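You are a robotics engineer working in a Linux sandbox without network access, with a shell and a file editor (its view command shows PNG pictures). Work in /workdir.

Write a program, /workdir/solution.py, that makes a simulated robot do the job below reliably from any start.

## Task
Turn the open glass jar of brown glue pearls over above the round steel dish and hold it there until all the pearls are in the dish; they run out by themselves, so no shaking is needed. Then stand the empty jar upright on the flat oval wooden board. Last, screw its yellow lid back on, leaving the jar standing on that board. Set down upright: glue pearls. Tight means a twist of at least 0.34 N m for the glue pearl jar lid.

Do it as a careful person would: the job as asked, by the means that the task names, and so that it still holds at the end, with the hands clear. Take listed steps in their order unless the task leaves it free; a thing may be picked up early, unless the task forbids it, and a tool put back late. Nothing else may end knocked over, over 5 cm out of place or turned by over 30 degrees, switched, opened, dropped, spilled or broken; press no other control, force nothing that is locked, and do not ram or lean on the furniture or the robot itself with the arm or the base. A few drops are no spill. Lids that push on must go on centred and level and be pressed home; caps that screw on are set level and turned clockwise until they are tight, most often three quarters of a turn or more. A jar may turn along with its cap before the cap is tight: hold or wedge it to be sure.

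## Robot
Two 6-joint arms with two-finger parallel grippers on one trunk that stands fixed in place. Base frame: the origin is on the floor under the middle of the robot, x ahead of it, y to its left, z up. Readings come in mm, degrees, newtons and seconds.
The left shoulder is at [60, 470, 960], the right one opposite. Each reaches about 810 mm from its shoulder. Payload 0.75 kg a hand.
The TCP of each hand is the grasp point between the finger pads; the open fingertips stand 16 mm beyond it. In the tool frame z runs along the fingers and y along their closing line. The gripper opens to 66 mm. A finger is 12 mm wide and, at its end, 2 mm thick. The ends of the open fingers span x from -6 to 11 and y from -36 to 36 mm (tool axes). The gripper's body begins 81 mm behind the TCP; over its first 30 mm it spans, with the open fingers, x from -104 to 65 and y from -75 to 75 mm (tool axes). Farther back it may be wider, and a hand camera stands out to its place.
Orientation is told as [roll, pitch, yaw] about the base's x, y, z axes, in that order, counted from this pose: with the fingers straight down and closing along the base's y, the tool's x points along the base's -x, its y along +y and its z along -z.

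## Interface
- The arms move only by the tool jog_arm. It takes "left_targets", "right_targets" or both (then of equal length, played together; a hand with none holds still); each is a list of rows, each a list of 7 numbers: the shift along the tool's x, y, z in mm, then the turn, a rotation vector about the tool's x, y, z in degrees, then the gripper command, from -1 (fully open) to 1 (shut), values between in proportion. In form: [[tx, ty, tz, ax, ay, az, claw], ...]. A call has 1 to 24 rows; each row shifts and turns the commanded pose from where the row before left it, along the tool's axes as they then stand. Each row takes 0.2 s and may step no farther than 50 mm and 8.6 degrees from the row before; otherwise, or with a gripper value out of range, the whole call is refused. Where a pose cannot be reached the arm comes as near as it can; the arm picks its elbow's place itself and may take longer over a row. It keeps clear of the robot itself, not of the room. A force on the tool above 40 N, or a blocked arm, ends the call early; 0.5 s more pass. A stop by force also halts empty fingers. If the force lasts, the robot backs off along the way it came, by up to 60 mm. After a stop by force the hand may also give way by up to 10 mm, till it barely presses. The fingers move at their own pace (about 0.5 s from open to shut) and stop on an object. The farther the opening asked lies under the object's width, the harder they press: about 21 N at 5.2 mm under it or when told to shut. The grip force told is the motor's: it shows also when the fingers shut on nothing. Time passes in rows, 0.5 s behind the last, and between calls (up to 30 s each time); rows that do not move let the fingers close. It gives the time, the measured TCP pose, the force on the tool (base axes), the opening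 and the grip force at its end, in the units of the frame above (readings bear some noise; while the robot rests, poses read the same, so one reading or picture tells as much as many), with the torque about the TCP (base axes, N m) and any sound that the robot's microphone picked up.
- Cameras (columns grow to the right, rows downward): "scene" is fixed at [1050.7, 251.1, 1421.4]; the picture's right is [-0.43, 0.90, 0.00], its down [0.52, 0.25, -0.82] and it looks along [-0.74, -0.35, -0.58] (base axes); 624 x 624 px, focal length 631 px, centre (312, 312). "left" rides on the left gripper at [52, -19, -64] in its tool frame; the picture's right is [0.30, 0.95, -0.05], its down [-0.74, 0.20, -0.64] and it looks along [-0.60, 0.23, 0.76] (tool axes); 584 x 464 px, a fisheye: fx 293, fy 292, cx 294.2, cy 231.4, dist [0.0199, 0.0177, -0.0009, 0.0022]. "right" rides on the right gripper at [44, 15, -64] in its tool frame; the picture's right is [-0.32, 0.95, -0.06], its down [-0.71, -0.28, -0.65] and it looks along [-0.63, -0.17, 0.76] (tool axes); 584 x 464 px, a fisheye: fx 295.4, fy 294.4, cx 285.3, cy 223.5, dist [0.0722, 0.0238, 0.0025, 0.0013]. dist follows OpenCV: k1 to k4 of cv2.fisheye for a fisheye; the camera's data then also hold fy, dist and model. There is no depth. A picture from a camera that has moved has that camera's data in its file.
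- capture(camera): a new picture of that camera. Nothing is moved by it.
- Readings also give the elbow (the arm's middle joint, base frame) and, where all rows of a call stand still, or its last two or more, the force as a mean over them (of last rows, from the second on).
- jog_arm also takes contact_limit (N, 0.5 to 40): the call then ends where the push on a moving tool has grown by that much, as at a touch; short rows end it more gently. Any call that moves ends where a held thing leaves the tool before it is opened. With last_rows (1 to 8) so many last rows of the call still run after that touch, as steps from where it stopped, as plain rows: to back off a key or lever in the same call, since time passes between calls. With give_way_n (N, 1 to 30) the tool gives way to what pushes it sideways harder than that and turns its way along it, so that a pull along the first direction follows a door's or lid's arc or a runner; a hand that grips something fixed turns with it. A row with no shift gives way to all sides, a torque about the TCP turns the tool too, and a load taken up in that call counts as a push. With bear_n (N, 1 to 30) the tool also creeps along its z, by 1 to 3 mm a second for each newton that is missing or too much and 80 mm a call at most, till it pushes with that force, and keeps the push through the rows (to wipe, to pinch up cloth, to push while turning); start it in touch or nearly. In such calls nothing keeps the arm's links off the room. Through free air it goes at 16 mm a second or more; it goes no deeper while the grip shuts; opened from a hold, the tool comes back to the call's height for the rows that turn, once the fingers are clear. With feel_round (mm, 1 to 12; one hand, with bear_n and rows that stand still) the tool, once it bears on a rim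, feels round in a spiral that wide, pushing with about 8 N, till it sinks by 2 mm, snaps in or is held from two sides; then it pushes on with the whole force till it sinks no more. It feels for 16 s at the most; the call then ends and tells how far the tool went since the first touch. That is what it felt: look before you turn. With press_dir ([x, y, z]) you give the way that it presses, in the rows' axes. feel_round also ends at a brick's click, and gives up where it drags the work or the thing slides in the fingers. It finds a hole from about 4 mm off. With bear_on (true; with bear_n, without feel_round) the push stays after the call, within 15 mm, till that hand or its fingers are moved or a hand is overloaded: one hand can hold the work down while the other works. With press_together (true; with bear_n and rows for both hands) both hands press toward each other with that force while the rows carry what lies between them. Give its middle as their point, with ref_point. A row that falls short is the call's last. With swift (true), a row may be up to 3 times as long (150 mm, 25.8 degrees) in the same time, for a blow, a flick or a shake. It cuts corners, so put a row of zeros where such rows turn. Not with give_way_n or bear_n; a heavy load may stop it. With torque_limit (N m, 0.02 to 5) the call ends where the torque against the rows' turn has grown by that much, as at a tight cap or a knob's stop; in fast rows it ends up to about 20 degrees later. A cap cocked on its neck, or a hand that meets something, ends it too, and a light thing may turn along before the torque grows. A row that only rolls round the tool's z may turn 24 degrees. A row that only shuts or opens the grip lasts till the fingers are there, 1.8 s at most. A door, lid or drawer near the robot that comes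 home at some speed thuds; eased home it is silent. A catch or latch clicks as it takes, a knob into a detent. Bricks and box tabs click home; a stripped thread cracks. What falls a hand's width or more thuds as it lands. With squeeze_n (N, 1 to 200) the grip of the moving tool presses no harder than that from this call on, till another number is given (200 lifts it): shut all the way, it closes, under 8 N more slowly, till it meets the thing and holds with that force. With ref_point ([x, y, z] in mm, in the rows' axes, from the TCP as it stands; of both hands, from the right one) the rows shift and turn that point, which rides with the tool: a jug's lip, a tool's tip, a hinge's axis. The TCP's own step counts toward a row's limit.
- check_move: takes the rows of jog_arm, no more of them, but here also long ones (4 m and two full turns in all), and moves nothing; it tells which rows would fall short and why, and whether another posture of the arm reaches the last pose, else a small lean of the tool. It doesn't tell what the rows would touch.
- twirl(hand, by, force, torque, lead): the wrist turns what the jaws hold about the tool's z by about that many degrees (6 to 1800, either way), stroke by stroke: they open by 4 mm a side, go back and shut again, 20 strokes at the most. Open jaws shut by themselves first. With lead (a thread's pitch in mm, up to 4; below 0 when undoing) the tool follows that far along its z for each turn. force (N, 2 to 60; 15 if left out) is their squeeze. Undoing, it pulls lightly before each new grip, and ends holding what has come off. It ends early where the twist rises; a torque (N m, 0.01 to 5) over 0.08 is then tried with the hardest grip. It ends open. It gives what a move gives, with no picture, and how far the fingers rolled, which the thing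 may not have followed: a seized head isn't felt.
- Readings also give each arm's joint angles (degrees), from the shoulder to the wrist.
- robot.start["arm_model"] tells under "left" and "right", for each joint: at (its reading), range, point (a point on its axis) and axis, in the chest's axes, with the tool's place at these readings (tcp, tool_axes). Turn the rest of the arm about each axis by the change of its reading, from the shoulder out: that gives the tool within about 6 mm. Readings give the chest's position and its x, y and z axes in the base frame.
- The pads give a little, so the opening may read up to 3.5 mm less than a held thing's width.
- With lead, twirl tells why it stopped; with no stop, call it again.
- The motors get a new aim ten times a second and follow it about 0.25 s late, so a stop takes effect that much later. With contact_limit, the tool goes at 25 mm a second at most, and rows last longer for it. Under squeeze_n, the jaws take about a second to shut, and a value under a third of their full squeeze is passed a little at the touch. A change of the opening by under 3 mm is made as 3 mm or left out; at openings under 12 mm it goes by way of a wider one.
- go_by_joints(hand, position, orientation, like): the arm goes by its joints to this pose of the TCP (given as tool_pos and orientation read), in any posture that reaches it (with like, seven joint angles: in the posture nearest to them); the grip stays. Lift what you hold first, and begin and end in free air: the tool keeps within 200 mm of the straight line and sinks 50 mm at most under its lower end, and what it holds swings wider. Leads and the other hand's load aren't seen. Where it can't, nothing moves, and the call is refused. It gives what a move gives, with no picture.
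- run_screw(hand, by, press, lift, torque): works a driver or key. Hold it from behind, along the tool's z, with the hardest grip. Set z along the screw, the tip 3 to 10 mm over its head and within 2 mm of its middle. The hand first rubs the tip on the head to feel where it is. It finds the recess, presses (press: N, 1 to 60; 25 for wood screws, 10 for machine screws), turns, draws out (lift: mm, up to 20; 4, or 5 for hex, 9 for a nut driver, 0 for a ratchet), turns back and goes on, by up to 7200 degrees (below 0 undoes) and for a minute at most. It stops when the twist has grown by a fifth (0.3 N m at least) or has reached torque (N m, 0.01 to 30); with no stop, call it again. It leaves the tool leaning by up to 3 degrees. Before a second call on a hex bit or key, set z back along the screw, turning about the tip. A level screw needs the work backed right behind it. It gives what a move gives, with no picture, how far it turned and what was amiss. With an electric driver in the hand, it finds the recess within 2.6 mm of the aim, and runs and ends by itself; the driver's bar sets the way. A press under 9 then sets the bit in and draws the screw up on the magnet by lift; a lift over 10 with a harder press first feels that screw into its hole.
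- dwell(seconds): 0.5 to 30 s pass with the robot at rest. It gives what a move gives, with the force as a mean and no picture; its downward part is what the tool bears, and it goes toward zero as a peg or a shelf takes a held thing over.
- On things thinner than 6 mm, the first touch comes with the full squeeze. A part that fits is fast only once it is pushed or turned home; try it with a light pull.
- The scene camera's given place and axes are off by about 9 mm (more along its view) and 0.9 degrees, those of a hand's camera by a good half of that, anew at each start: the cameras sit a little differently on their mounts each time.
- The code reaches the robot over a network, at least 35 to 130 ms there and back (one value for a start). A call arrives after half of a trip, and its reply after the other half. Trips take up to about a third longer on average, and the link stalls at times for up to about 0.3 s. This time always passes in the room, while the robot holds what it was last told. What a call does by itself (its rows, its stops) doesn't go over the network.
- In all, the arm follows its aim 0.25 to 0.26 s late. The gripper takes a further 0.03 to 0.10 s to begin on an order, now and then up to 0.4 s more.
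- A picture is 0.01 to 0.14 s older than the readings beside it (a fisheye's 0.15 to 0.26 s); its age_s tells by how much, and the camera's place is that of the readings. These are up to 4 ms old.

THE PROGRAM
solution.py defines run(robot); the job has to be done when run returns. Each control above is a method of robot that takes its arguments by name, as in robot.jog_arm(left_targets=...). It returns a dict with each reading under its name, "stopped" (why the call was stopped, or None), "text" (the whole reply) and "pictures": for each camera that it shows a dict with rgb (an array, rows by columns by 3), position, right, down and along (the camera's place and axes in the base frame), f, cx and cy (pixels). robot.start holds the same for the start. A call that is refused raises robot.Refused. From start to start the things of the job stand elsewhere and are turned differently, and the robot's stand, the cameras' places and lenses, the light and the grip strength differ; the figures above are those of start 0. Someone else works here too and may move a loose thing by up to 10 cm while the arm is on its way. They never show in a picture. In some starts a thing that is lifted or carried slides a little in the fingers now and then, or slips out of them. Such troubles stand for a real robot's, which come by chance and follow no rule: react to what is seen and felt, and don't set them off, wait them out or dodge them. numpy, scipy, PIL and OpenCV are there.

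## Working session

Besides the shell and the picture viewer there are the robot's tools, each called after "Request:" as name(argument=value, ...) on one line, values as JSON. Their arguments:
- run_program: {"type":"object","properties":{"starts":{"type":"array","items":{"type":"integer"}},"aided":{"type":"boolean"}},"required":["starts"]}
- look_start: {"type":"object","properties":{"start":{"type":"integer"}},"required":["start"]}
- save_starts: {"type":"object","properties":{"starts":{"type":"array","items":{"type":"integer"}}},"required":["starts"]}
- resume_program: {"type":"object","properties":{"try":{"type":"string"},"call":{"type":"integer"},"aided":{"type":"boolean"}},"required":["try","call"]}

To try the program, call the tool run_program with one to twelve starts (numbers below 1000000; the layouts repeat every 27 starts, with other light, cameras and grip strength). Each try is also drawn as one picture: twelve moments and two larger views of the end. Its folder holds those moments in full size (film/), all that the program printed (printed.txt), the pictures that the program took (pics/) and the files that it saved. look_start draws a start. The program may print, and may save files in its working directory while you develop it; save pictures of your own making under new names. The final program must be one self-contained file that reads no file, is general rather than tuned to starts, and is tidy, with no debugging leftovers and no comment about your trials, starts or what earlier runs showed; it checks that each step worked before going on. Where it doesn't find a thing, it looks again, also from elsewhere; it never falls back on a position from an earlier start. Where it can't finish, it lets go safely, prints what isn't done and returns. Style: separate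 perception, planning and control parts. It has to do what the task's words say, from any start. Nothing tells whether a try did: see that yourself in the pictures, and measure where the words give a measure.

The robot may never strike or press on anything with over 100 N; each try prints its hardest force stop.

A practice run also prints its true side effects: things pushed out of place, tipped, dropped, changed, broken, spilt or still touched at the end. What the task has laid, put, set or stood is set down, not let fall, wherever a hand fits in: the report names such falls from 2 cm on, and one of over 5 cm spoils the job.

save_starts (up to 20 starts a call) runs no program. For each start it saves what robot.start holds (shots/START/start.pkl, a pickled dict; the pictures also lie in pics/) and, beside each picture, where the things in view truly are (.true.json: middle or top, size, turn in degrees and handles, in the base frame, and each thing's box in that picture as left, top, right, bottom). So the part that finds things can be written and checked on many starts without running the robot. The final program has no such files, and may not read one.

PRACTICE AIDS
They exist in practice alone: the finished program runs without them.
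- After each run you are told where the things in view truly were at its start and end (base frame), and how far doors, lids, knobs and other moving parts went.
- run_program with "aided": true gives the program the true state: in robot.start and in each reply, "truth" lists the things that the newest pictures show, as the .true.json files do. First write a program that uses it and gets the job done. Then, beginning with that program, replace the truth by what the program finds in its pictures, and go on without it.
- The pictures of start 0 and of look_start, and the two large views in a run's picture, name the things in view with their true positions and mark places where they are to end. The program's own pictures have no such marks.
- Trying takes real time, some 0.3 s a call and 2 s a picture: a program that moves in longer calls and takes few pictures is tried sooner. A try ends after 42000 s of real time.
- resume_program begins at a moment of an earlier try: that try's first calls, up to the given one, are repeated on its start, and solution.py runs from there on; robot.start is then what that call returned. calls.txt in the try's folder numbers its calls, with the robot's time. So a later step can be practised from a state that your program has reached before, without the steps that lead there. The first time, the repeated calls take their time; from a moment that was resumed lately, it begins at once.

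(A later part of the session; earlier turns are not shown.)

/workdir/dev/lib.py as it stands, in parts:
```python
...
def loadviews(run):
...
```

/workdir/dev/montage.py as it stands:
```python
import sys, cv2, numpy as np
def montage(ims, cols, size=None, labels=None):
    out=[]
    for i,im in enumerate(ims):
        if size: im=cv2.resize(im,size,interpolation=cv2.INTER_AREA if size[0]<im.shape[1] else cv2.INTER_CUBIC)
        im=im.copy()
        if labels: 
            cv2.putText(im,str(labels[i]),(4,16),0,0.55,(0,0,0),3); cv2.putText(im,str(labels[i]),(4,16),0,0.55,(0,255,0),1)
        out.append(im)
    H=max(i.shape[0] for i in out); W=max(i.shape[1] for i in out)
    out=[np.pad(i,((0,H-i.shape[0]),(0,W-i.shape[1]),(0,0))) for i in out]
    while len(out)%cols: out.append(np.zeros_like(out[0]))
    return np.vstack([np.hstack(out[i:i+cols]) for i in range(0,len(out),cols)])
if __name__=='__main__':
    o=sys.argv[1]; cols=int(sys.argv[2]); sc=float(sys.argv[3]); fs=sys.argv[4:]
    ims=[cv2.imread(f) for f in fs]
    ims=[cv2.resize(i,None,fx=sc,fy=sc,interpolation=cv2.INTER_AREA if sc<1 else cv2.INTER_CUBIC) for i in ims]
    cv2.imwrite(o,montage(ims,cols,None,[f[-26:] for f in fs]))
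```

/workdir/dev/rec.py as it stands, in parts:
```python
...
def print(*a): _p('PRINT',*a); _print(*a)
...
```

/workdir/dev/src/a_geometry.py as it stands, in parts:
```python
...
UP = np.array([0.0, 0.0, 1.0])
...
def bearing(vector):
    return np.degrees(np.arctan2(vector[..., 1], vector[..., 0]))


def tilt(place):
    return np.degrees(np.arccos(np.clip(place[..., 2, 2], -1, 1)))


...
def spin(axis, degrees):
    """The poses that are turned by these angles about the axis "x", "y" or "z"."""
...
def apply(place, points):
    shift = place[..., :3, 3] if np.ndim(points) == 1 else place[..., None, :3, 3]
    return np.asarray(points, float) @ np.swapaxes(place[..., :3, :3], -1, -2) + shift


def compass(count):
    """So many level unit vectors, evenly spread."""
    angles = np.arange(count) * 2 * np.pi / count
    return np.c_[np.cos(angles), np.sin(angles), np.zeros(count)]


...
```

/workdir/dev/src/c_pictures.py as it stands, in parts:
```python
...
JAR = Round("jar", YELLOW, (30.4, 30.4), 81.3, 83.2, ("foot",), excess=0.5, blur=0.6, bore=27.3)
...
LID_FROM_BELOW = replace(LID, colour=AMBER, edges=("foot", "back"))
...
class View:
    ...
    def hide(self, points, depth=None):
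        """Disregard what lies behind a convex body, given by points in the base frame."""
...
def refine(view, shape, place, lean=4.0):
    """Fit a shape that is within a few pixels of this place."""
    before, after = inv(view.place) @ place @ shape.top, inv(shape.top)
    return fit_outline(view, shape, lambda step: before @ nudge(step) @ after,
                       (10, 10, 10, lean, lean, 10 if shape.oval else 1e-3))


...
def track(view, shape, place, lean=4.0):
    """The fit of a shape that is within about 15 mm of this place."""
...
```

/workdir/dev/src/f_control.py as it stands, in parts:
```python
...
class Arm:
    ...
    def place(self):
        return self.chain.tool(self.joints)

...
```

View /workdir/tmp/m.jpg

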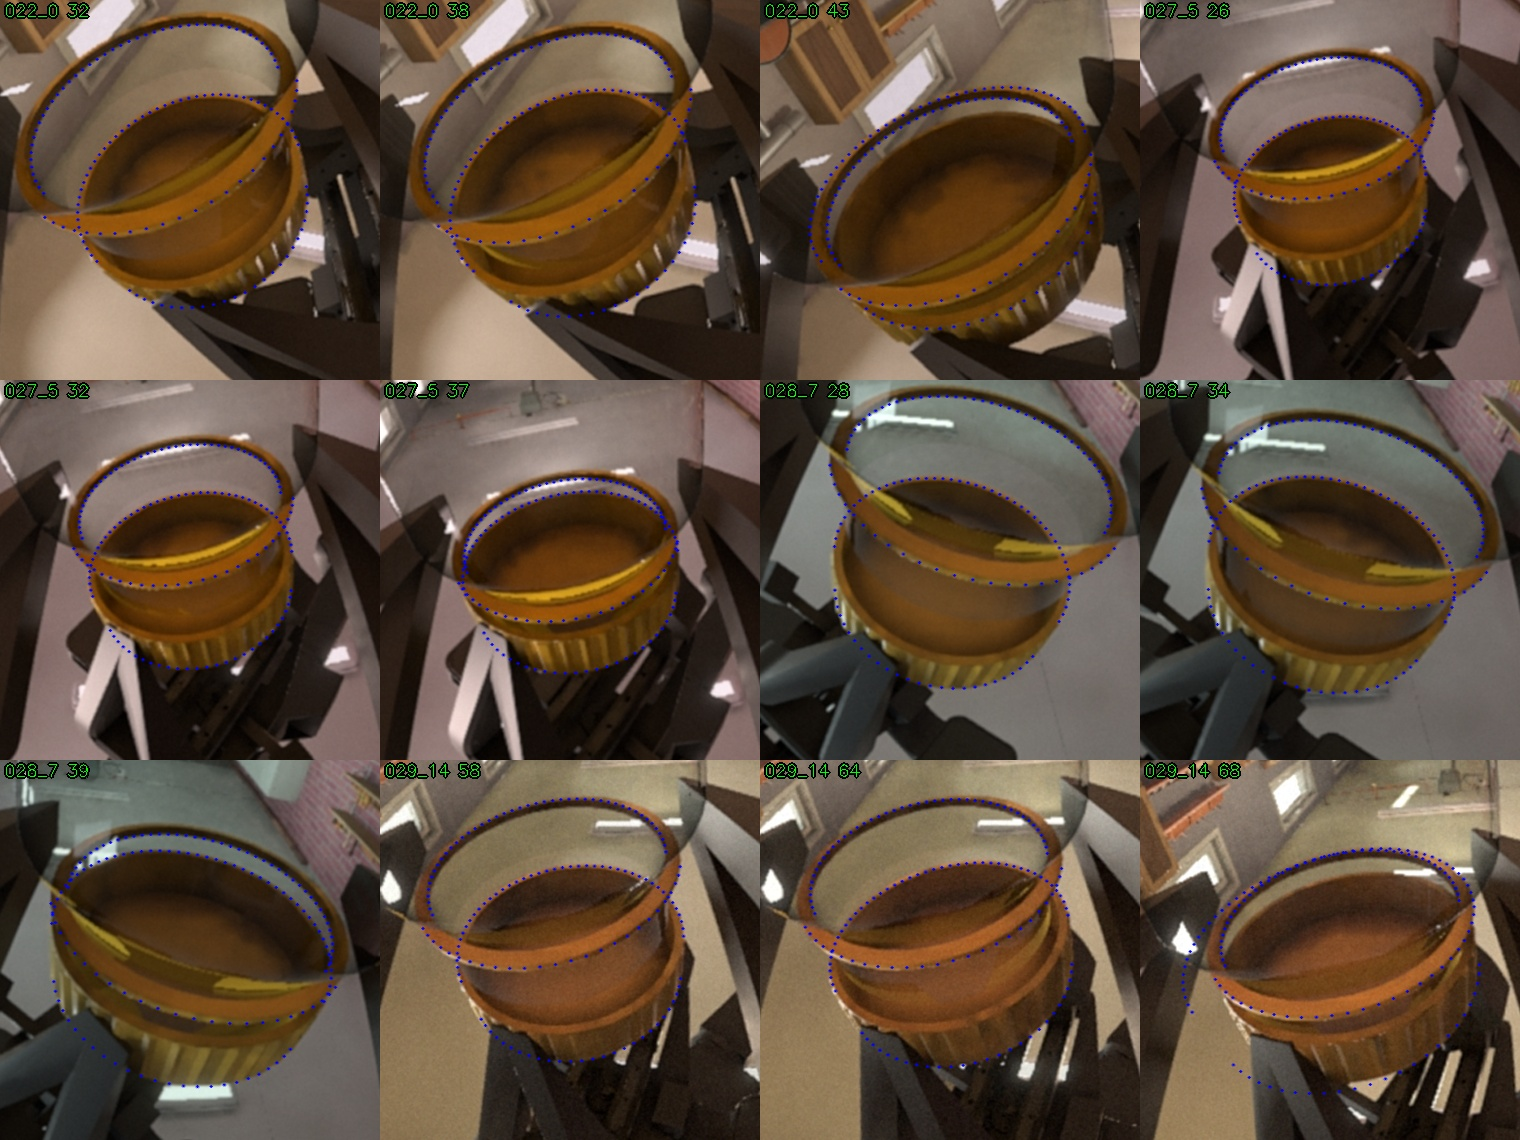

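```bash
cd /workdir/dev; cat > t28.py <<'E'
from lib import *
np.set_printoptions(precision=1,suppress=True,linewidth=220)
def hide_ring(v,place):
    c=compass(24)
    for a,b in zip(c,np.roll(c,1,axis=0)):
        v.hide(apply(place,[r*d+UP*h for r in (JAR.bore,JAR.radii[0]) for d in (a,b) for h in (JAR.low,JAR.high)]),0)
data=[]
for run in ['022_0','027_5','028_7','029_14']:
    V,ev=loadviews(run); ids=sorted({e[0] for e in ev if e[1]=='prior'})
    data.append((run,V,ids))
for col in [(1.5,2,-3.5),(4,-1.5,-2.5),(3.5,-1,-3),(3,-1,-3),(4,0,-4)]:
  for edges in [('foot',),('foot','back')]:
    J=replace(JAR,colour=col,edges=edges); L=replace(LID_FROM_BELOW,colour=col)
    print(col,edges)
    for run,V,ids in data:
        R=[]
        for k,i in enumerate(ids):
            v=V[i]; e={x[2]:x for x in v.ev}
            fj=track(v,J,v.place@e['JAR'][3])
            hide_ring(v,v.place@fj.seen)
            fl=track(v,L,v.place@e['LID'][3],8); fl=refine(v,L,v.place@fl.seen,8)
            Jp=v.place@fj.seen; Ld=v.place@fl.seen
            tj,tl=e['JAR'][4],e['LID'][4]; true=np.subtract(tl['centre'],tj['centre'])+[0,0,49-7.5]
            rel=inv(Jp)@Ld
            p=apply(rel,UP*7.5)-UP*7.5; p=spin('z',bearing(Jp[:3,0]))[:3,:3]@p
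            R.append([fj.support,fl.support,fl.in_view,*(p-true),tilt(rel)-tl['tilt']])
        R=np.array(R); print('  ',run,'ring %.2f/%.2f lid %.2f/%.2f v%.2f'%(R[:,0].mean(),R[:,0].min(),R[:,1].mean(),R[:,1].min(),R[:,2].min()),'mean',R[:,3:].mean(0),'sd',R[:,3:].std(0),'max',np.abs(R[:,3:]).max(0))
E
python3 t28.py
```

```text
(1.5, 2, -3.5) ('foot',)
   022_0 ring 0.89/0.66 lid 0.90/0.82 v0.68 mean [-0.3 -0.  -0.4  0.5] sd [0.7 0.5 0.6 0.8] max [1.9 1.2 1.2 2.5]
   027_5 ring 0.97/0.82 lid 0.97/0.94 v0.67 mean [-0.1  0.2 -0.   0.1] sd [0.5 0.4 0.3 0.5] max [0.8 0.9 0.5 0.7]
   028_7 ring 0.78/0.62 lid 0.93/0.89 v0.68 mean [ 0.2  0.  -0.3  0.6] sd [0.4 0.5 0.9 0.6] max [0.8 1.2 2.9 1.5]
   029_14 ring 0.49/0.38 lid 0.79/0.71 v0.60 mean [-0.4 -1.1  0.3  1.8] sd [0.5 1.  0.6 1.2] max [1.  2.6 1.2 3.7]
(1.5, 2, -3.5) ('foot', 'back')
   022_0 ring 0.80/0.71 lid 0.88/0.65 v0.71 mean [ 0.2  0.5 -0.4  0.5] sd [1.1 1.1 0.7 1.2] max [3.5 3.8 1.3 3.9]
   027_5 ring 0.79/0.72 lid 0.98/0.94 v0.67 mean [-0.1  0.8 -0.1 -0.4] sd [0.5 0.4 0.3 1. ] max [0.8 1.5 0.6 1.5]
   028_7 ring 0.62/0.50 lid 0.93/0.89 v0.67 mean [ 0.1 -0.2 -0.6  0.5] sd [0.5 0.5 0.8 0.7] max [1.1 1.1 3.1 1.6]
   029_14 ring 0.49/0.40 lid 0.79/0.70 v0.58 mean [-0.1  0.1 -0.8 -0. ] sd [0.4 0.5 0.4 0.6] max [0.7 0.8 1.5 1.4]
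(4, -1.5, -2.5) ('foot',)
   022_0 ring 0.95/0.81 lid 0.91/0.86 v0.64 mean [-0.2  0.1 -0.4 -0. ] sd [0.6 0.4 0.6 0.5] max [1.5 0.7 1.2 0.9]
   027_5 ring 0.97/0.85 lid 0.97/0.93 v0.67 mean [-0.2  0.1 -0.2  0. ] sd [0.5 0.4 0.3 0.5] max [0.7 0.7 0.6 0.8]
   028_7 ring 0.88/0.77 lid 0.92/0.89 v0.68 mean [ 0.3 -0.1 -0.2  0.2] sd [0.4 0.5 0.9 0.6] max [0.9 1.  2.9 1.3]
   029_14 ring 0.83/0.78 lid 0.83/0.69 v0.60 mean [-0.1 -0.4 -0.7  0.3] sd [0.3 0.4 0.4 0.6] max [0.7 1.  1.1 1.2]
(4, -1.5, -2.5) ('foot', 'back')
   022_0 ring 0.84/0.73 lid 0.91/0.86 v0.64 mean [-0.2  0.1 -0.5  0. ] sd [0.6 0.4 0.6 0.5] max [1.5 0.7 1.2 0.8]
   027_5 ring 0.81/0.77 lid 0.97/0.94 v0.67 mean [-0.1  0.7 -0.3 -0.4] sd [0.5 0.4 0.3 0.9] max [0.8 1.4 0.9 1.4]
   028_7 ring 0.65/0.53 lid 0.92/0.89 v0.67 mean [ 0.2 -0.4 -0.5  0.6] sd [0.4 0.5 0.9 0.7] max [0.9 1.2 3.2 1.9]
   029_14 ring 0.73/0.68 lid 0.84/0.69 v0.57 mean [-0.1 -0.1 -0.8  0.1] sd [0.3 0.4 0.4 0.5] max [0.6 0.7 1.3 1.3]
(3.5, -1, -3) ('foot',)
   022_0 ring 0.98/0.89 lid 0.93/0.91 v0.64 mean [-0.3 -0.  -0.6  0.5] sd [0.6 0.4 0.6 0.6] max [1.6 0.8 1.3 1.6]
   027_5 ring 0.97/0.87 lid 0.93/0.90 v0.65 mean [-0.1  0.3  0.  -0. ] sd [0.5 0.5 0.3 0.5] max [0.8 0.9 0.7 0.9]
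   028_7 ring 0.88/0.77 lid 0.92/0.87 v0.68 mean [ 0.3 -0.1 -0.2  0.4] sd [0.4 0.5 0.9 0.6] max [0.9 1.  2.9 1.4]
   029_14 ring 0.91/0.79 lid 0.80/0.68 v0.60 mean [-0.2 -0.4 -0.7  0.6] sd [0.3 0.4 0.4 0.6] max [0.8 1.1 1.2 1.3]
(3.5, -1, -3) ('foot', 'back')
   022_0 ring 0.85/0.74 lid 0.93/0.91 v0.64 mean [-0.3  0.  -0.6  0.5] sd [0.6 0.4 0.6 0.7] max [1.4 0.7 1.4 1.5]
   027_5 ring 0.82/0.75 lid 0.94/0.90 v0.65 mean [-0.1  0.8 -0.1 -0.4] sd [0.5 0.5 0.3 1. ] max [0.8 1.8 0.7 1.8]
   028_7 ring 0.66/0.55 lid 0.92/0.87 v0.68 mean [ 0.2 -0.4 -0.5  0.7] sd [0.4 0.5 0.9 0.7] max [0.8 1.3 3.2 1.7]
   029_14 ring 0.77/0.72 lid 0.79/0.68 v0.57 mean [-0.2 -0.2 -0.8  0.4] sd [0.3 0.4 0.4 0.5] max [0.7 0.9 1.3 1.3]
(3, -1, -3) ('foot',)
   022_0 ring 0.98/0.89 lid 0.92/0.89 v0.64 mean [-0.3 -0.1 -0.6  1.1] sd [0.6 0.4 0.6 0.4] max [1.6 0.8 1.4 2.2]
   027_5 ring 0.97/0.87 lid 0.87/0.75 v0.67 mean [0.  0.5 0.3 0. ] sd [0.6 0.8 0.9 0.7] max [1.2 2.7 3.3 1.1]
   028_7 ring 0.91/0.79 lid 0.90/0.85 v0.67 mean [ 0.3 -0.1 -0.3  0.7] sd [0.4 0.5 0.9 0.6] max [0.8 1.  3.  1.8]
   029_14 ring 0.91/0.81 lid 0.73/0.65 v0.60 mean [-0.1 -0.3 -0.6  0.6] sd [0.4 0.6 0.4 0.7] max [0.8 1.3 1.  1.5]
(3, -1, -3) ('foot', 'back')
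   022_0 ring 0.85/0.76 lid 0.92/0.89 v0.64 mean [-0.3 -0.  -0.7  1.1] sd [0.6 0.4 0.6 0.4] max [1.5 0.8 1.5 2. ]
   027_5 ring 0.82/0.75 lid 0.88/0.82 v0.64 mean [ 0.1  1.   0.2 -0.2] sd [0.6 0.9 0.9 1.1] max [1.2 3.9 3.2 1.8]
   028_7 ring 0.66/0.56 lid 0.90/0.85 v0.67 mean [ 0.2 -0.5 -0.5  0.7] sd [0.4 0.4 0.9 0.6] max [0.8 1.3 3.2 1.8]
   029_14 ring 0.75/0.67 lid 0.73/0.60 v0.65 mean [-0.   0.2 -0.5  0.9] sd [0.6 1.4 0.7 1.9] max [1.6 4.4 1.4 6.7]
(4, 0, -4) ('foot',)
   022_0 ring 0.98/0.90 lid 0.93/0.90 v0.64 mean [-0.2  0.  -0.5  0.1] sd [0.6 0.4 0.6 0.6] max [1.4 0.7 1.2 0.9]
   027_5 ring 0.97/0.86 lid 0.98/0.96 v0.67 mean [-0.1  0.2 -0.1  0.1] sd [0.5 0.4 0.3 0.5] max [0.7 0.8 0.6 0.7]
   028_7 ring 0.89/0.79 lid 0.94/0.91 v0.68 mean [ 0.3 -0.1 -0.2  0.3] sd [0.4 0.5 0.9 0.6] max [0.8 1.  2.9 1.3]
   029_14 ring 0.89/0.82 lid 0.90/0.78 v0.60 mean [-0.1 -0.3 -0.6  0.1] sd [0.3 0.5 0.4 0.5] max [0.7 1.1 1.  1.2]
(4, 0, -4) ('foot', 'back')
   022_0 ring 0.86/0.79 lid 0.93/0.90 v0.64 mean [-0.3  0.1 -0.6  0.2] sd [0.6 0.4 0.6 0.7] max [1.3 0.6 1.3 1.3]
   027_5 ring 0.82/0.77 lid 0.98/0.96 v0.67 mean [-0.1  0.8 -0.2 -0.3] sd [0.5 0.4 0.3 0.9] max [0.8 1.6 0.8 1.6]
   028_7 ring 0.71/0.59 lid 0.94/0.91 v0.68 mean [ 0.  -0.2 -0.6  0.7] sd [0.5 0.5 0.9 0.7] max [1.3 1.2 3.2 1.8]
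   029_14 ring 0.79/0.74 lid 0.90/0.80 v0.57 mean [-0.1 -0.1 -0.8  0.1] sd [0.3 0.4 0.4 0.6] max [0.8 0.9 1.2 1.3]
```

```bash
cd /workdir/runs; for r in 021_start0 021_start5 021_start7 021_start14 022_start0 027_start5 028_start7; do echo == $r; sed -n '/===== screw/,$p' $r/dbg.txt | grep -E "#[0-9]+ " | cut -c1-130 | head -12; done
```

```text
== 021_start0
[231]   l#82 jar NOT SEEN v0.75 s0.46
[232]   s#83 jar ok v0.74 s1.00 q1.00 top [578.4  44.5 830.5] n [0.1 0.7] -> [571.1  41.5 822.7] err [ 5.1 -3.5 -3.3]
[241]   l#84 jar NOT SEEN v0.76 s0.62
[242]   s#85 jar ok v0.75 s1.00 q1.00 top [577.8  44.7 829.7] n [0.1 0.6] -> [571.2  41.6 822.8] err [ 5.2 -3.4 -3.2]
[251]   l#86 jar NOT SEEN v0.75 s0.63
[252]   s#87 jar ok v0.71 s1.00 q1.00 top [579.2  45.5 830.9] n [-0.3  1.1] -> [571.5  41.8 822.8] err [ 5.5 -3.2 -3.2]
[261]   l#88 jar NOT SEEN v0.74 s0.64
[262]   s#89 jar ok v0.74 s1.00 q1.00 top [579.2  45.3 830.5] n [-0.2  0.8] -> [571.9  41.9 822.8] err [ 5.9 -3.1 -3.2]
[271]   l#90 jar ok v0.76 s0.73 q0.13 top [573.5  40.4 821.1] n [-0.3 -0. ] -> [572.7  40.8 822.9] err [ 6.7 -4.2 -3.1]
[283]   l#91 jar NOT SEEN v0.78 s0.55
[284]   s#92 jar ok v0.71 s1.00 q1.00 top [578.8  45.3 829.6] n [-0.3  0.7] -> [572.5  42.  822.9] err [ 7.5 -3.  -3.1]
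[303]   l#93 jar NOT SEEN v0.81 s0.53
== 021_start5
[255]   l#77 jar ok v0.78 s1.00 q1.00 top [364.9  84.  811.5] n [-0.2  1.8] -> [363.3  83.6 811.1] err [-0.7  2.6 -0.9]
[267]   l#78 jar ok v0.88 s0.97 q0.97 top [363.   83.6 810.6] n [0.2 1.7] -> [363.   83.8 811.1] err [-1.   2.8 -0.9]
[279]   l#79 jar ok v0.88 s0.94 q0.94 top [362.7  83.8 810.2] n [-0.1  1.6] -> [362.6  83.9 811. ] err [-1.4  1.9 -1. ]
[291]   l#80 jar ok v0.90 s0.89 q0.89 top [362.4  84.2 809.5] n [0.1 0.9] -> [362.3  83.9 811. ] err [-1.7  1.9 -1. ]
[302]   l#81 jar ok v0.88 s0.94 q0.94 top [363.   84.5 809.8] n [-0.2  1.3] -> [362.8  84.3 810.9] err [-1.2  2.3 -1.1]
[317]   s#82 jar ok v1.00 s0.93 q0.93 top [364.2  64.9 812.5] n [1.2 0. ] -> [363.6  63.9 810.9] err [ 1.6  1.9 -1.1]
[317]   l#83 jar ok v1.00 s0.92 q0.92 top [364.3  63.8 810. ] n [-0.1  0.7] -> [363.7  64.  810.9] err [ 1.7  2.  -1.1]
[317]   r#84 jar ok v1.00 s0.90 q0.90 top [365.4  68.6 805.7] n [ 0.1 -1. ] -> [363.9  64.  810.7] err [ 1.9  2.  -1.3]
== 021_start7
[121]   r#42 jar NOT SEEN v0.79 s0.65
[122]   s#43 jar ok v0.82 s0.95 q0.95 top [513.3 -83.8 817.3] n [-0.4 -1.1] -> [508.3 -88.4 810. ] err [-0.7 -0.4 -3. ]
[131]   r#44 jar ok v0.85 s0.77 q0.77 top [508.4 -88.9 809. ] n [ 0.5 -0.4] -> [508.5 -88.6 810.1] err [ 0.5  0.4 -2.9]
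[140]   r#45 jar ok v0.81 s0.86 q0.86 top [507.3 -88.8 809.8] n [ 0.5 -0.2] -> [507.5 -88.7 810.1] err [ 0.5  0.3 -2.9]
[151]   r#46 jar ok v0.85 s0.79 q0.79 top [507.2 -89.1 809.8] n [ 0.4 -0.1] -> [507.3 -89.  810.2] err [ 0.3  0.  -2.8]
[167]   r#47 jar ok v0.79 s0.81 q0.81 top [506.5 -89.5 809.4] n [ 0.2 -0.2] -> [506.6 -89.4 810.1] err [ 0.6  0.6 -2.9]
[176]   r#48 jar ok v0.82 s0.81 q0.81 top [506.8 -89.5 809.4] n [ 0.3 -0.2] -> [506.8 -89.4 810.1] err [ 0.8  0.6 -2.9]
[185]   r#49 jar ok v0.79 s0.81 q0.81 top [506.4 -89.6 809.6] n [0.3 0. ] -> [506.6 -89.5 810.2] err [ 1.6  0.5 -2.8]
[202]   s#50 jar ok v1.00 s1.00 q1.00 top [503.7 -90.  806. ] n [0.5 0. ] -> [506.5 -87.5 810.1] err [ 1.5  1.5 -2.9]
[202]   l#51 jar ok v1.00 s0.93 q0.93 top [510.6 -95.8 805. ] n [-0.6  0.7] -> [506.5 -87.6 810. ] err [ 1.5  1.4 -3. ]
[202]   r#52 jar ok v1.00 s0.96 q0.96 top [505.5 -86.8 808.2] n [-0.3 -0.7] -> [506.5 -87.6 809.8] err [ 1.5  1.4 -3.2]
== 021_start14
[163]   l#60 jar ok v0.81 s0.71 q0.71 top [450.7  88.7 811.1] n [2.2 1.8] -> [450.5  88.3 812.4] err [ 1.5 -2.7 -2.6]
[178]   l#61 jar ok v0.88 s0.83 q0.83 top [449.4  87.5 811.9] n [-0.3 -0.2] -> [449.6  87.7 812.4] err [ 1.6 -3.3 -2.6]
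[187]   l#62 jar ok v0.86 s0.77 q0.77 top [451.1  88.6 811.2] n [2.8 2.8] -> [451.1  88.4 812.5] err [ 2.1 -2.6 -2.5]
[196]   l#63 jar ok v0.83 s0.73 q0.73 top [450.3  89.  811.7] n [2.1 2.3] -> [450.5  89.  812.5] err [ 2.5 -2.  -2.5]
[208]   l#64 jar ok v0.90 s0.83 q0.83 top [449.6  88.1 811.9] n [-1.1 -0.4] -> [449.6  88.2 812.4] err [ 1.6 -2.8 -2.6]
[217]   l#65 jar ok v0.85 s0.80 q0.80 top [450.4  87.8 811.6] n [-0.8  0.1] -> [450.3  87.9 812.3] err [ 1.3 -3.1 -2.7]
[225]   l#66 jar ok v0.81 s0.74 q0.74 top [451.7  89.1 811.5] n [2.  2.9] -> [451.6  89.  812.4] err [ 2.6 -2.  -2.6]
[242]   s#67 jar ok v0.81 s0.98 q0.88 top [452.8  86.1 810.6] n [1.  1.9] -> [452.1  87.6 812.4] err [ 2.1 -2.4 -2.6]
[242]   l#68 jar ok v0.86 s0.89 q0.80 top [451.6  91.5 815.5] n [-0.4 -0.5] -> [452.1  87.8 812.4] err [ 2.1 -2.2 -2.6]
[242]   r#69 jar NOT SEEN v0.88 s0.70
== 022_start0
[129]   l#45 jar NOT SEEN v0.76 s0.53
[130]   s#46 jar ok v0.72 s1.00 q1.00 top [584.3  49.6 830.6] n [0.2 0.8] -> [576.2  46.2 822.4] err [ 6.2 -2.8 -3.6]
[139]   l#47 jar NOT SEEN v0.81 s0.60
[140]   s#48 jar ok v0.74 s1.00 q1.00 top [584.4  49.3 829.9] n [0.2 0.7] -> [577.1  46.1 822.4] err [ 7.1 -2.9 -3.6]
[149]   l#49 jar ok v0.78 s0.71 q0.28 top [578.   45.6 822. ] n [ 0.3 -0.4] -> [577.7  45.6 822.5] err [ 7.7 -3.4 -3.5]
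[161]   l#50 jar NOT SEEN v0.76 s0.67
[162]   s#51 jar ok v0.69 s1.00 q1.00 top [585.9  49.2 830. ] n [-0.1  1. ] -> [578.6  45.8 822.5] err [ 7.6 -3.2 -3.5]
[171]   l#52 jar NOT SEEN v0.81 s0.66
[172]   s#53 jar ok v0.74 s0.96 q0.96 top [586.5  49.5 830.2] n [-0.2  1. ] -> [579.2  46.1 822.5] err [ 8.2 -2.9 -3.5]
[181]   l#54 jar NOT SEEN v0.69 s0.66
[182]   s#55 jar ok v0.74 s1.00 q1.00 top [584.8  49.1 828.3] n [-0.1  0.6] -> [579.4  46.5 822.5] err [ 9.4 -2.5 -3.5]
[191]   l#56 jar ok v0.85 s0.70 q0.37 top [577.2  47.9 820.8] n [ 0.5 -0.5] -> [577.9  47.4 822.5] err [ 8.9 -3.6 -3.5]
== 027_start5
[101]   l#39 jar ok v0.79 s0.93 q0.93 top [356.4  85.1 809.5] n [-0.4  1.3] -> [356.   85.2 810.2] err [-5.   2.2 -1.8]
[114]   l#40 jar ok v0.90 s0.92 q0.92 top [356.6  85.  809.6] n [0.1 1.2] -> [356.3  85.  810. ] err [-4.7  2.  -2. ]
[127]   l#41 jar ok v0.86 s0.87 q0.87 top [356.8  85.  808.7] n [0.4 0.9] -> [356.6  84.7 809.9] err [-5.4  1.7 -2.1]
[138]   l#42 jar ok v0.90 s0.92 q0.92 top [356.8  85.9 808.1] n [-0.1  0.9] -> [356.5  85.3 809.8] err [-5.5  1.3 -2.2]
[153]   s#43 jar ok v1.00 s0.92 q0.92 top [358.   76.9 807.7] n [ 1.7 -0.8] -> [358.7  79.5 809.9] err [-2.3  3.5 -2.1]
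[153]   l#44 jar ok v0.93 s0.99 q0.89 top [361.   77.4 809.6] n [-0.3  1. ] -> [358.7  79.7 809.9] err [-2.3  3.7 -2.1]
[153]   r#45 jar ok v1.00 s0.90 q0.90 top [357.7  84.6 802.8] n [ 0.5 -0.8] -> [358.9  79.9 809.7] err [-2.1  3.9 -2.3]
== 028_start7
[127]   r#41 jar NOT SEEN v0.81 s0.67
[128]   s#42 jar ok v0.79 s0.95 q0.95 top [513.7 -85.1 816. ] n [-0.2 -0.8] -> [510.1 -88.5 811. ] err [-0.9 -0.5 -2. ]
[137]   r#43 jar ok v0.82 s0.86 q0.86 top [511.2 -88.  809.2] n [ 0.4 -0. ] -> [511.1 -87.8 811.5] err [ 1.1  0.2 -1.5]
[147]   r#44 jar ok v0.76 s0.84 q0.84 top [511.8 -87.3 810.6] n [ 0.3 -0.2] -> [511.6 -87.4 811.5] err [ 0.6  0.6 -1.5]
[160]   r#45 jar ok v0.88 s0.86 q0.86 top [511.8 -87.1 811. ] n [ 0.3 -0.3] -> [511.7 -87.2 811.6] err [ 0.7  0.8 -1.4]
[169]   r#46 jar ok v0.82 s0.92 q0.92 top [511.2 -87.5 809.4] n [ 0.1 -0. ] -> [511.  -87.5 811.6] err [ 0.   0.5 -1.4]
[180]   r#47 jar ok v0.82 s0.92 q0.92 top [511.7 -87.1 811.6] n [ 0.2 -0.3] -> [511.5 -87.2 811.6] err [ 0.5  0.8 -1.4]
[190]   r#48 jar ok v0.76 s0.84 q0.84 top [510.1 -87.2 810.7] n [-0.  -0.4] -> [510.1 -87.3 811.6] err [ 1.1  0.7 -1.4]
[205]   s#49 jar ok v1.00 s1.00 q1.00 top [502.8 -83.8 806.3] n [ 0.8 -0. ] -> [506.9 -81.  811.4] err [ 1.9  1.  -1.6]
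[205]   l#50 jar ok v1.00 s0.94 q0.94 top [513.8 -87.4 806.7] n [-1.3  0.6] -> [506.9 -81.  811.1] err [ 1.9  1.  -1.9]
[205]   r#51 jar ok v1.00 s0.94 q0.94 top [505.4 -78.9 809.3] n [-0.6 -0.7] -> [506.9 -80.8 810.7] err [ 1.9  1.2 -2.3]
```

```bash
cd /workdir/runs; for r in 021_start5 027_start5 028_start7 022_start0; do echo == $r; grep -B6 -A12 '===== check_result' $r/dbg.txt | cut -c1-170; done; sed -n '/===== screw/,$p' 022_start0/dbg.txt | grep -v '#' | cut -c1-150 | head -60
```

```text
== 021_start5
[300] open l t419  [365.4  83.3 917.5] F [-9 12 -2] w [66.0, 65.6] jar[364, 82, 861]y-19t1 lid[365, 82, 906]y82t1
[302]   l#81 jar ok v0.88 s0.94 q0.94 top [363.   84.5 809.8] n [-0.2  1.3] -> [362.8  84.3 810.9] err [-1.2  2.3 -1.1]
[303] settle l t423 0.55 [365.   86.2 918.4] F [-11  12  -3] w [66.0, 65.6] jar[364, 82, 861]y-19t0 lid[365, 82, 906]y82t0
[304] shut l t425  [365.4  86.2 918.6] F [-10  14   0] w [59.8, 65.6] jar[364, 82, 861]y-19t0 lid[364, 82, 906]y82t1
[305] twist l t426 0.78 [365.8  85.8 918.4] F [-15  16  -1] w [59.8, 66.0] jar[364, 82, 861]y-20t0 lid[364, 82, 906]y75t0
[306] open l t427  [366.2  85.5 919. ] F [-11  13  -1] w [66.0, 65.6] jar[364, 82, 861]y-20t0 lid[364, 82, 906]y75t0
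[306] ===== check_result
[307] open l t428  [366.2  85.5 919. ] F [-11  13  -1] w [66.0, 65.6] jar[364, 82, 861]y-20t0 lid[364, 82, 906]y75t0
[309] relax r t431  [363.   76.1 890.9] F [ 6  7 -2] w [66.0, 65.6] jar[364, 82, 861]y-20t0 lid[364, 82, 906]y75t0
[310] open r t432  [363.   76.  890.9] F [ 8  7 -4] w [66.0, 66.0] jar[364, 82, 861]y-20t0 lid[364, 82, 906]y75t0
[317]   s#82 jar ok v1.00 s0.93 q0.93 top [364.2  64.9 812.5] n [1.2 0. ] -> [363.6  63.9 810.9] err [ 1.6  1.9 -1.1]
[317]   l#83 jar ok v1.00 s0.92 q0.92 top [364.3  63.8 810. ] n [-0.1  0.7] -> [363.7  64.  810.9] err [ 1.7  2.  -1.1]
[317]   r#84 jar ok v1.00 s0.90 q0.90 top [365.4  68.6 805.7] n [ 0.1 -1. ] -> [363.9  64.  810.7] err [ 1.9  2.  -1.3]
[317] ===== recover
[318] open l t447  [ 307.8  271.1 1051.1] F [10 -8  3] w [66.0, 66.0] jar[362, 62, 861]y-14t0 lid[362, 62, 906]y82t0
[320] open r t450  [ 318.  -276.6 1047.8] F [ 1  1 -9] w [66.0, 66.0] jar[362, 62, 861]y-14t0 lid[362, 62, 906]y82t0
[323] PRINT Not done: jar on the board
== 027_start5
[136] open l t231  [359.8  83.3 916.4] F [-8  9  0] w [66.0, 64.9] jar[362, 84, 861]y17t0 lid[362, 84, 906]y155t0
[138]   l#42 jar ok v0.90 s0.92 q0.92 top [356.8  85.9 808.1] n [-0.1  0.9] -> [356.5  85.3 809.8] err [-5.5  1.3 -2.2]
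[139] settle l t235 1.41 [359.5  87.7 918. ] F [ 14 -17   1] w [66.0, 64.9] jar[362, 84, 861]y17t0 lid[362, 84, 906]y155t0
[140] shut l t237  [359.2  87.3 917.8] F [ 7 -8  0] w [60.2, 64.9] jar[362, 84, 861]y17t0 lid[362, 84, 906]y155t0
[141] twist l t238 0.74 [359.1  87.2 917.6] F [-9 11 -1] w [60.2, 64.9] jar[362, 84, 861]y16t0 lid[362, 84, 906]y148t0
[142] open l t239  [359.9  84.8 921.1] F [ 1 -2  2] w [66.0, 64.9] jar[362, 84, 861]y16t0 lid[362, 84, 906]y148t0
[142] ===== check_result
[143] open l t240  [359.9  84.7 921.1] F [ 1 -2  2] w [66.0, 64.9] jar[362, 84, 861]y16t0 lid[362, 84, 906]y148t0
[145] relax r t243  [358.1  78.1 889.7] F [-2 -5  1] w [66.0, 64.9] jar[362, 84, 861]y16t0 lid[362, 84, 906]y148t0
[146] open r t244  [358.   78.1 889.3] F [-3 -5  0] w [66.0, 66.0] jar[362, 84, 861]y16t0 lid[362, 84, 906]y149t0
[153]   s#43 jar ok v1.00 s0.92 q0.92 top [358.   76.9 807.7] n [ 1.7 -0.8] -> [358.7  79.5 809.9] err [-2.3  3.5 -2.1]
[153]   l#44 jar ok v0.93 s0.99 q0.89 top [361.   77.4 809.6] n [-0.3  1. ] -> [358.7  79.7 809.9] err [-2.3  3.7 -2.1]
[153]   r#45 jar ok v1.00 s0.90 q0.90 top [357.7  84.6 802.8] n [ 0.5 -0.8] -> [358.9  79.9 809.7] err [-2.1  3.9 -2.3]
== 028_start7
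[188] open r t281  [512.3 -85.7 918.4] F [-20 -18  -4] w [64.4, 66.1] jar[509, -88, 862]y86t0 lid[509, -88, 907]y-63t0
[190]   r#48 jar ok v0.76 s0.84 q0.84 top [510.1 -87.2 810.7] n [-0.  -0.4] -> [510.1 -87.3 811.6] err [ 1.1  0.7 -1.4]
[191] settle r t285 1.42 [510.3 -85.2 919.8] F [20 16 -1] w [64.4, 66.1] jar[509, -88, 862]y86t0 lid[509, -88, 907]y-63t0
[192] shut r t286  [510.8 -86.3 919.7] F [19 14 -1] w [64.4, 59.6] jar[509, -88, 862]y86t0 lid[509, -88, 907]y-63t0
[193] twist r t287 1.03 [508.5 -86.6 919.8] F [-20 -19  -1] w [64.4, 59.6] jar[507, -89, 862]y80t1 lid[506, -89, 907]y-69t1
[194] open r t288  [509.2 -85.8 922.2] F [-14 -11  -6] w [64.4, 66.1] jar[507, -89, 862]y80t0 lid[507, -89, 907]y-69t0
[194] ===== check_result
[195] open r t290  [509.2 -85.8 922.2] F [-14 -12  -5] w [64.4, 66.1] jar[507, -89, 862]y80t0 lid[507, -89, 907]y-69t0
[197] relax l t292  [506.1 -82.7 892.7] F [  9 -10  -4] w [64.4, 66.1] jar[507, -89, 862]y80t0 lid[507, -89, 907]y-69t0
[198] open l t294  [506.1 -82.7 892.7] F [-1  1  1] w [66.1, 66.1] jar[507, -89, 862]y80t0 lid[507, -89, 907]y-69t0
[205]   s#49 jar ok v1.00 s1.00 q1.00 top [502.8 -83.8 806.3] n [ 0.8 -0. ] -> [506.9 -81.  811.4] err [ 1.9  1.  -1.6]
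[205]   l#50 jar ok v1.00 s0.94 q0.94 top [513.8 -87.4 806.7] n [-1.3  0.6] -> [506.9 -81.  811.1] err [ 1.9  1.  -1.9]
[205]   r#51 jar ok v1.00 s0.94 q0.94 top [505.4 -78.9 809.3] n [-0.6 -0.7] -> [506.9 -80.8 810.7] err [ 1.9  1.2 -2.3]
== 022_start0
[198]   l#57 jar NOT SEEN v0.79 s0.68
[199]   s#58 jar ok v0.75 s1.00 q1.00 top [584.9  52.1 829.2] n [-0.2  0.8] -> [578.5  48.9 822.5] err [ 9.5 -2.1 -3.5]
[200] settle l t475 0.27 [578.3  49.3 930.4] F [ 0 -1  4] w [66.0, 64.2] jar[569, 51, 875]y-78t0 lid[569, 51, 920]y2t0
[201] shut l t476  [577.5  48.2 930.4] F [ 3 -3  5] w [59.2, 64.2] jar[569, 51, 875]y-78t0 lid[569, 51, 920]y1t0
[202] twist l t478 0.7 [578.7  48.1 929.8] F [ 22 -23  -1] w [59.8, 64.8] jar[568, 51, 875]y-80t1 lid[568, 52, 920]y-1t1
[203] open l t479  [578.1  48.7 928.6] F [ 20 -18   1] w [66.0, 64.5] jar[569, 51, 875]y-80t0 lid[569, 51, 920]y-1t0
[203] ===== check_result
[204] open l t480  [578.1  48.7 928.6] F [ 20 -18   0] w [66.0, 64.5] jar[569, 51, 875]y-80t0 lid[569, 51, 920]y-1t0
[206] relax r t483  [572.9  41.3 904. ] F [-12 -10   2] w [66.0, 63.2] jar[569, 51, 875]y-78t0 lid[569, 51, 920]y1t0
[207] open r t484  [573.2  41.7 905.3] F [-14 -13   5] w [66.0, 66.0] jar[570, 51, 875]y-78t0 lid[570, 51, 920]y1t0
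[214]   s#59 jar ok v1.00 s0.96 q0.96 top [573.8  46.7 818.4] n [0.6 1.1] -> [577.9  48.5 822.4] err [ 9.9 -1.5 -3.6]
[214]   l#60 jar ok v1.00 s0.97 q0.97 top [575.6  49.4 822. ] n [-0.5  0.5] -> [577.9  48.4 822.2] err [ 9.9 -1.6 -3.8]
[214]   r#61 jar ok v1.00 s0.82 q0.78 top [570.5  45.8 822.5] n [-0.6 -2.3] -> [577.9  48.4 821.6] err [ 9.9 -1.6 -4.4]
[122] ===== screw
[123] twist l t386 -0.12 [576.   46.4 928.7] F [ 20 -19   0] w [59.2, 65.7] jar[570, 49, 875]y-66t0 lid[570, 49, 923]y-86t0
[124] twist l t388 -0.01 [576.3  46.1 929.2] F [-19  14  -2] w [59.2, 65.7] jar[570, 49, 875]y-66t0 lid[570, 49, 923]y-96t0
[125] twist l t389 -0.04 [576.3  46.1 929. ] F [-22  13  -3] w [59.2, 65.7] jar[570, 49, 875]y-66t0 lid[570, 49, 923]y-106t0
[126] twist l t390 -0.05 [576.5  46.1 928.9] F [-24  15  -1] w [59.2, 65.7] jar[570, 49, 875]y-66t0 lid[570, 49, 922]y-116t0
[127] open l t391  [576.6  45.8 929.1] F [-18  11   0] w [66.0, 65.7] jar[570, 49, 875]y-66t0 lid[570, 49, 922]y-116t0
[131] settle l t396 0.5 [575.8  46.6 930.1] F [-15  14   0] w [66.0, 65.7] jar[570, 49, 875]y-66t0 lid[570, 49, 922]y-116t0
[132] shut l t397  [575.7  46.5 930.1] F [-16  13   0] w [60.5, 65.7] jar[570, 49, 875]y-66t0 lid[570, 49, 922]y-116t0
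[133] twist l t398 0.03 [575.5  46.8 929.6] F [ 17 -17   1] w [60.5, 65.7] jar[570, 49, 875]y-66t0 lid[570, 49, 922]y-126t0
[134] twist l t399 0.07 [575.7  46.7 929.6] F [-14  10  -2] w [60.5, 65.7] jar[570, 49, 875]y-66t0 lid[570, 49, 922]y-136t0
[135] twist l t400 0.14 [576.   46.6 929.4] F [-24  17   0] w [60.5, 65.7] jar[570, 49, 875]y-66t0 lid[570, 49, 922]y-146t0
[136] twist l t401 0.16 [576.4  46.7 929.3] F [-25  16   0] w [60.5, 65.7] jar[570, 49, 875]y-66t0 lid[570, 49, 922]y-155t0
[137] open l t403  [576.9  46.4 929.9] F [-6  4  2] w [66.0, 65.7] jar[570, 49, 875]y-66t0 lid[570, 49, 922]y-156t0
[141] settle l t407 1.41 [575.5  46.4 929.9] F [-16  16   0] w [66.0, 65.7] jar[570, 49, 875]y-66t0 lid[570, 49, 922]y-156t0
[142] shut l t408  [576.1  46.4 929.1] F [-21  18   0] w [59.5, 65.7] jar[570, 49, 875]y-66t0 lid[570, 49, 922]y-156t0
[143] twist l t410 0.07 [576.4  46.2 928.4] F [ 17 -17   0] w [59.5, 65.7] jar[570, 49, 875]y-66t0 lid[570, 49, 922]y-165t0
[144] twist l t410 0.03 [576.4  46.4 928.5] F [-23  17   0] w [59.5, 65.7] jar[570, 49, 875]y-66t0 lid[570, 49, 922]y-175t0
[145] twist l t412 0.12 [576.4  46.4 928.5] F [-23  15   0] w [59.5, 65.7] jar[570, 49, 875]y-66t0 lid[570, 49, 922]y175t0
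[146] twist l t413 0.12 [576.7  46.5 928.4] F [-19  11   1] w [59.5, 65.7] jar[570, 49, 875]y-66t0 lid[570, 49, 922]y165t0
[147] open l t414  [578.2  47.9 928.4] F [-13   8   0] w [66.0, 65.7] jar[570, 49, 875]y-66t0 lid[570, 49, 922]y165t0
[153] settle l t421 1.28 [577.3  44.7 931.2] F [-4  4 -8] w [66.0, 65.7] jar[570, 49, 875]y-66t0 lid[570, 49, 922]y165t0
[154] shut l t422  [577.6  45.1 931.5] F [ 5 -4  1] w [60.1, 65.7] jar[571, 49, 875]y-66t0 lid[571, 49, 922]y165t0
[155] twist l t423 0.1 [577.7  45.  931. ] F [ 17 -16   2] w [60.1, 65.7] jar[571, 49, 875]y-66t0 lid[571, 48, 922]y155t0
[156] twist l t424 0.08 [577.7  44.9 931.3] F [-8  5  0] w [60.1, 65.7] jar[571, 48, 875]y-66t0 lid[571, 48, 921]y145t0
[157] twist l t425 0.08 [577.5  45.1 930.9] F [-17  11   0] w [60.1, 65.7] jar[571, 49, 875]y-66t0 lid[571, 49, 921]y136t0
[158] twist l t426 0.07 [577.2  45.4 931. ] F [-19  12   0] w [60.1, 65.7] jar[571, 49, 875]y-66t0 lid[570, 49, 921]y126t0
[159] open l t428  [577.5  45.2 932.5] F [-22  15  -2] w [66.0, 65.7] jar[571, 49, 875]y-66t0 lid[571, 49, 921]y126t0
[163] settle l t432 0.91 [577.8  45.4 930. ] F [-19  18  -2] w [66.0, 65.7] jar[571, 49, 875]y-66t0 lid[571, 49, 921]y126t0
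[164] shut l t434  [578.1  45.  930.1] F [-18  18  -1] w [59.5, 65.7] jar[571, 49, 875]y-66t0 lid[571, 49, 921]y126t0
[165] twist l t435 -0.08 [577.7  45.2 929.3] F [ 21 -20   0] w [59.5, 65.7] jar[571, 49, 875]y-66t0 lid[571, 49, 921]y116t0
[166] twist l t436 -0.01 [577.6  45.3 929.8] F [-15  11  -4] w [59.5, 65.7] jar[571, 49, 875]y-66t0 lid[571, 49, 921]y106t0
[167] twist l t437 0.04 [577.6  45.  929.4] F [-20  13  -1] w [59.5, 65.7] jar[571, 49, 875]y-66t0 lid[571, 49, 921]y96t0
[168] twist l t438 0.06 [577.7  45.2 929.5] F [-22  12   0] w [59.5, 65.7] jar[571, 49, 875]y-66t0 lid[571, 49, 921]y86t0
[169] open l t439  [578.7  46.6 931.8] F [-22  15  -3] w [66.0, 65.7] jar[571, 49, 875]y-66t0 lid[571, 49, 921]y86t0
[173] settle l t443 1.01 [578.8  46.9 929.8] F [-8  6 -4] w [66.0, 65.7] jar[571, 49, 875]y-66t0 lid[571, 49, 921]y86t0
[174] shut l t445  [578.   45.6 930.5] F [-5  5  0] w [60.1, 65.4] jar[570, 49, 875]y-67t0 lid[570, 49, 921]y86t0
[175] twist l t446 0.02 [577.8  45.4 930.1] F [ 19 -20   1] w [60.1, 65.4] jar[570, 49, 875]y-67t0 lid[570, 49, 921]y76t0
[176] twist l t447 -0.01 [577.5  45.6 929.8] F [-2 -1 -1] w [60.1, 65.4] jar[571, 49, 875]y-67t0 lid[571, 49, 921]y66t0
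[177] twist l t448 0.06 [577.2  45.6 930. ] F [-19  12   0] w [60.1, 65.4] jar[570, 49, 875]y-67t0 lid[570, 49, 920]y56t0
[178] twist l t449 0.06 [576.8  46.2 929.7] F [-20   9  -1] w [60.1, 65.4] jar[570, 49, 875]y-67t0 lid[570, 49, 920]y46t0
[179] open l t450  [578.2  48.5 929.6] F [-12   8  -1] w [66.0, 65.4] jar[570, 49, 875]y-67t0 lid[570, 49, 920]y46t0
[183] settle l t455 1.28 [579.4  45.4 930. ] F [-6  6  1] w [66.0, 65.4] jar[570, 49, 875]y-67t0 lid[570, 49, 920]y46t0
[184] shut l t456  [579.1  45.  929.7] F [-10  10   2] w [59.8, 65.4] jar[570, 49, 875]y-67t0 lid[570, 49, 920]y46t0
[185] twist l t457 0.1 [578.7  44.9 929. ] F [ 21 -21   0] w [59.8, 65.4] jar[570, 49, 875]y-67t0 lid[570, 49, 920]y37t0
[186] twist l t458 0.25 [578.1  45.3 929.2] F [-14  10  -6] w [59.8, 65.4] jar[570, 49, 875]y-68t0 lid[570, 49, 920]y27t0
[187] twist l t459 0.18 [577.   45.2 929.2] F [-23  14  -3] w [59.8, 64.2] jar[569, 50, 875]y-73t0 lid[569, 50, 920]y17t0
[188] twist l t460 0.4 [577.5  46.3 929. ] F [-25  14  -3] w [59.8, 64.2] jar[569, 51, 875]y-75t0 lid[570, 51, 920]y8t0
[189] open l t462  [578.7  47.5 929.2] F [-17  10  -1] w [66.0, 63.9] jar[569, 51, 875]y-75t0 lid[569, 51, 920]y8t0
[192] settle l t466 1.43 [577.2  46.1 930.6] F [-12  11   0] w [66.0, 63.9] jar[569, 51, 875]y-75t0 lid[569, 51, 920]y8t0
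[193] shut l t467  [578.1  47.1 930.2] F [-9  7  2] w [59.8, 63.9] jar[570, 51, 875]y-76t0 lid[570, 51, 920]y8t0
[194] twist l t468 0.41 [579.8  46.7 929.2] F [ 19 -19   1] w [60.5, 63.9] jar[570, 51, 875]y-76t0 lid[570, 51, 920]y3t0
[195] twist l t469 0.69 [580.4  45.4 929.8] F [ 5 -6  2] w [59.8, 64.2] jar[569, 52, 875]y-78t1 lid[569, 52, 920]y1t1
[196] open l t471  [580.6  46.  929.3] F [0 0 1] w [66.0, 64.2] jar[569, 51, 875]y-78t0 lid[569, 51, 920]y1t0
[200] settle l t475 0.27 [578.3  49.3 930.4] F [ 0 -1  4] w [66.0, 64.2] jar[569, 51, 875]y-78t0 lid[569, 51, 920]y2t0
[201] shut l t476  [577.5  48.2 930.4] F [ 3 -3  5] w [59.2, 64.2] jar[569, 51, 875]y-78t0 lid[569, 51, 920]y1t0
[202] twist l t478 0.7 [578.7  48.1 929.8] F [ 22 -23  -1] w [59.8, 64.8] jar[568, 51, 875]y-80t1 lid[568, 52, 920]y-1t1
[203] open l t479  [578.1  48.7 928.6] F [ 20 -18   1] w [66.0, 64.5] jar[569, 51, 875]y-80t0 lid[569, 51, 920]y-1t0
[203] ===== check_result
[204] open l t480  [578.1  48.7 928.6] F [ 20 -18   0] w [66.0, 64.5] jar[569, 51, 875]y-80t0 lid[569, 51, 920]y-1t0
[206] relax r t483  [572.9  41.3 904. ] F [-12 -10   2] w [66.0, 63.2] jar[569, 51, 875]y-78t0 lid[569, 51, 920]y1t0
```

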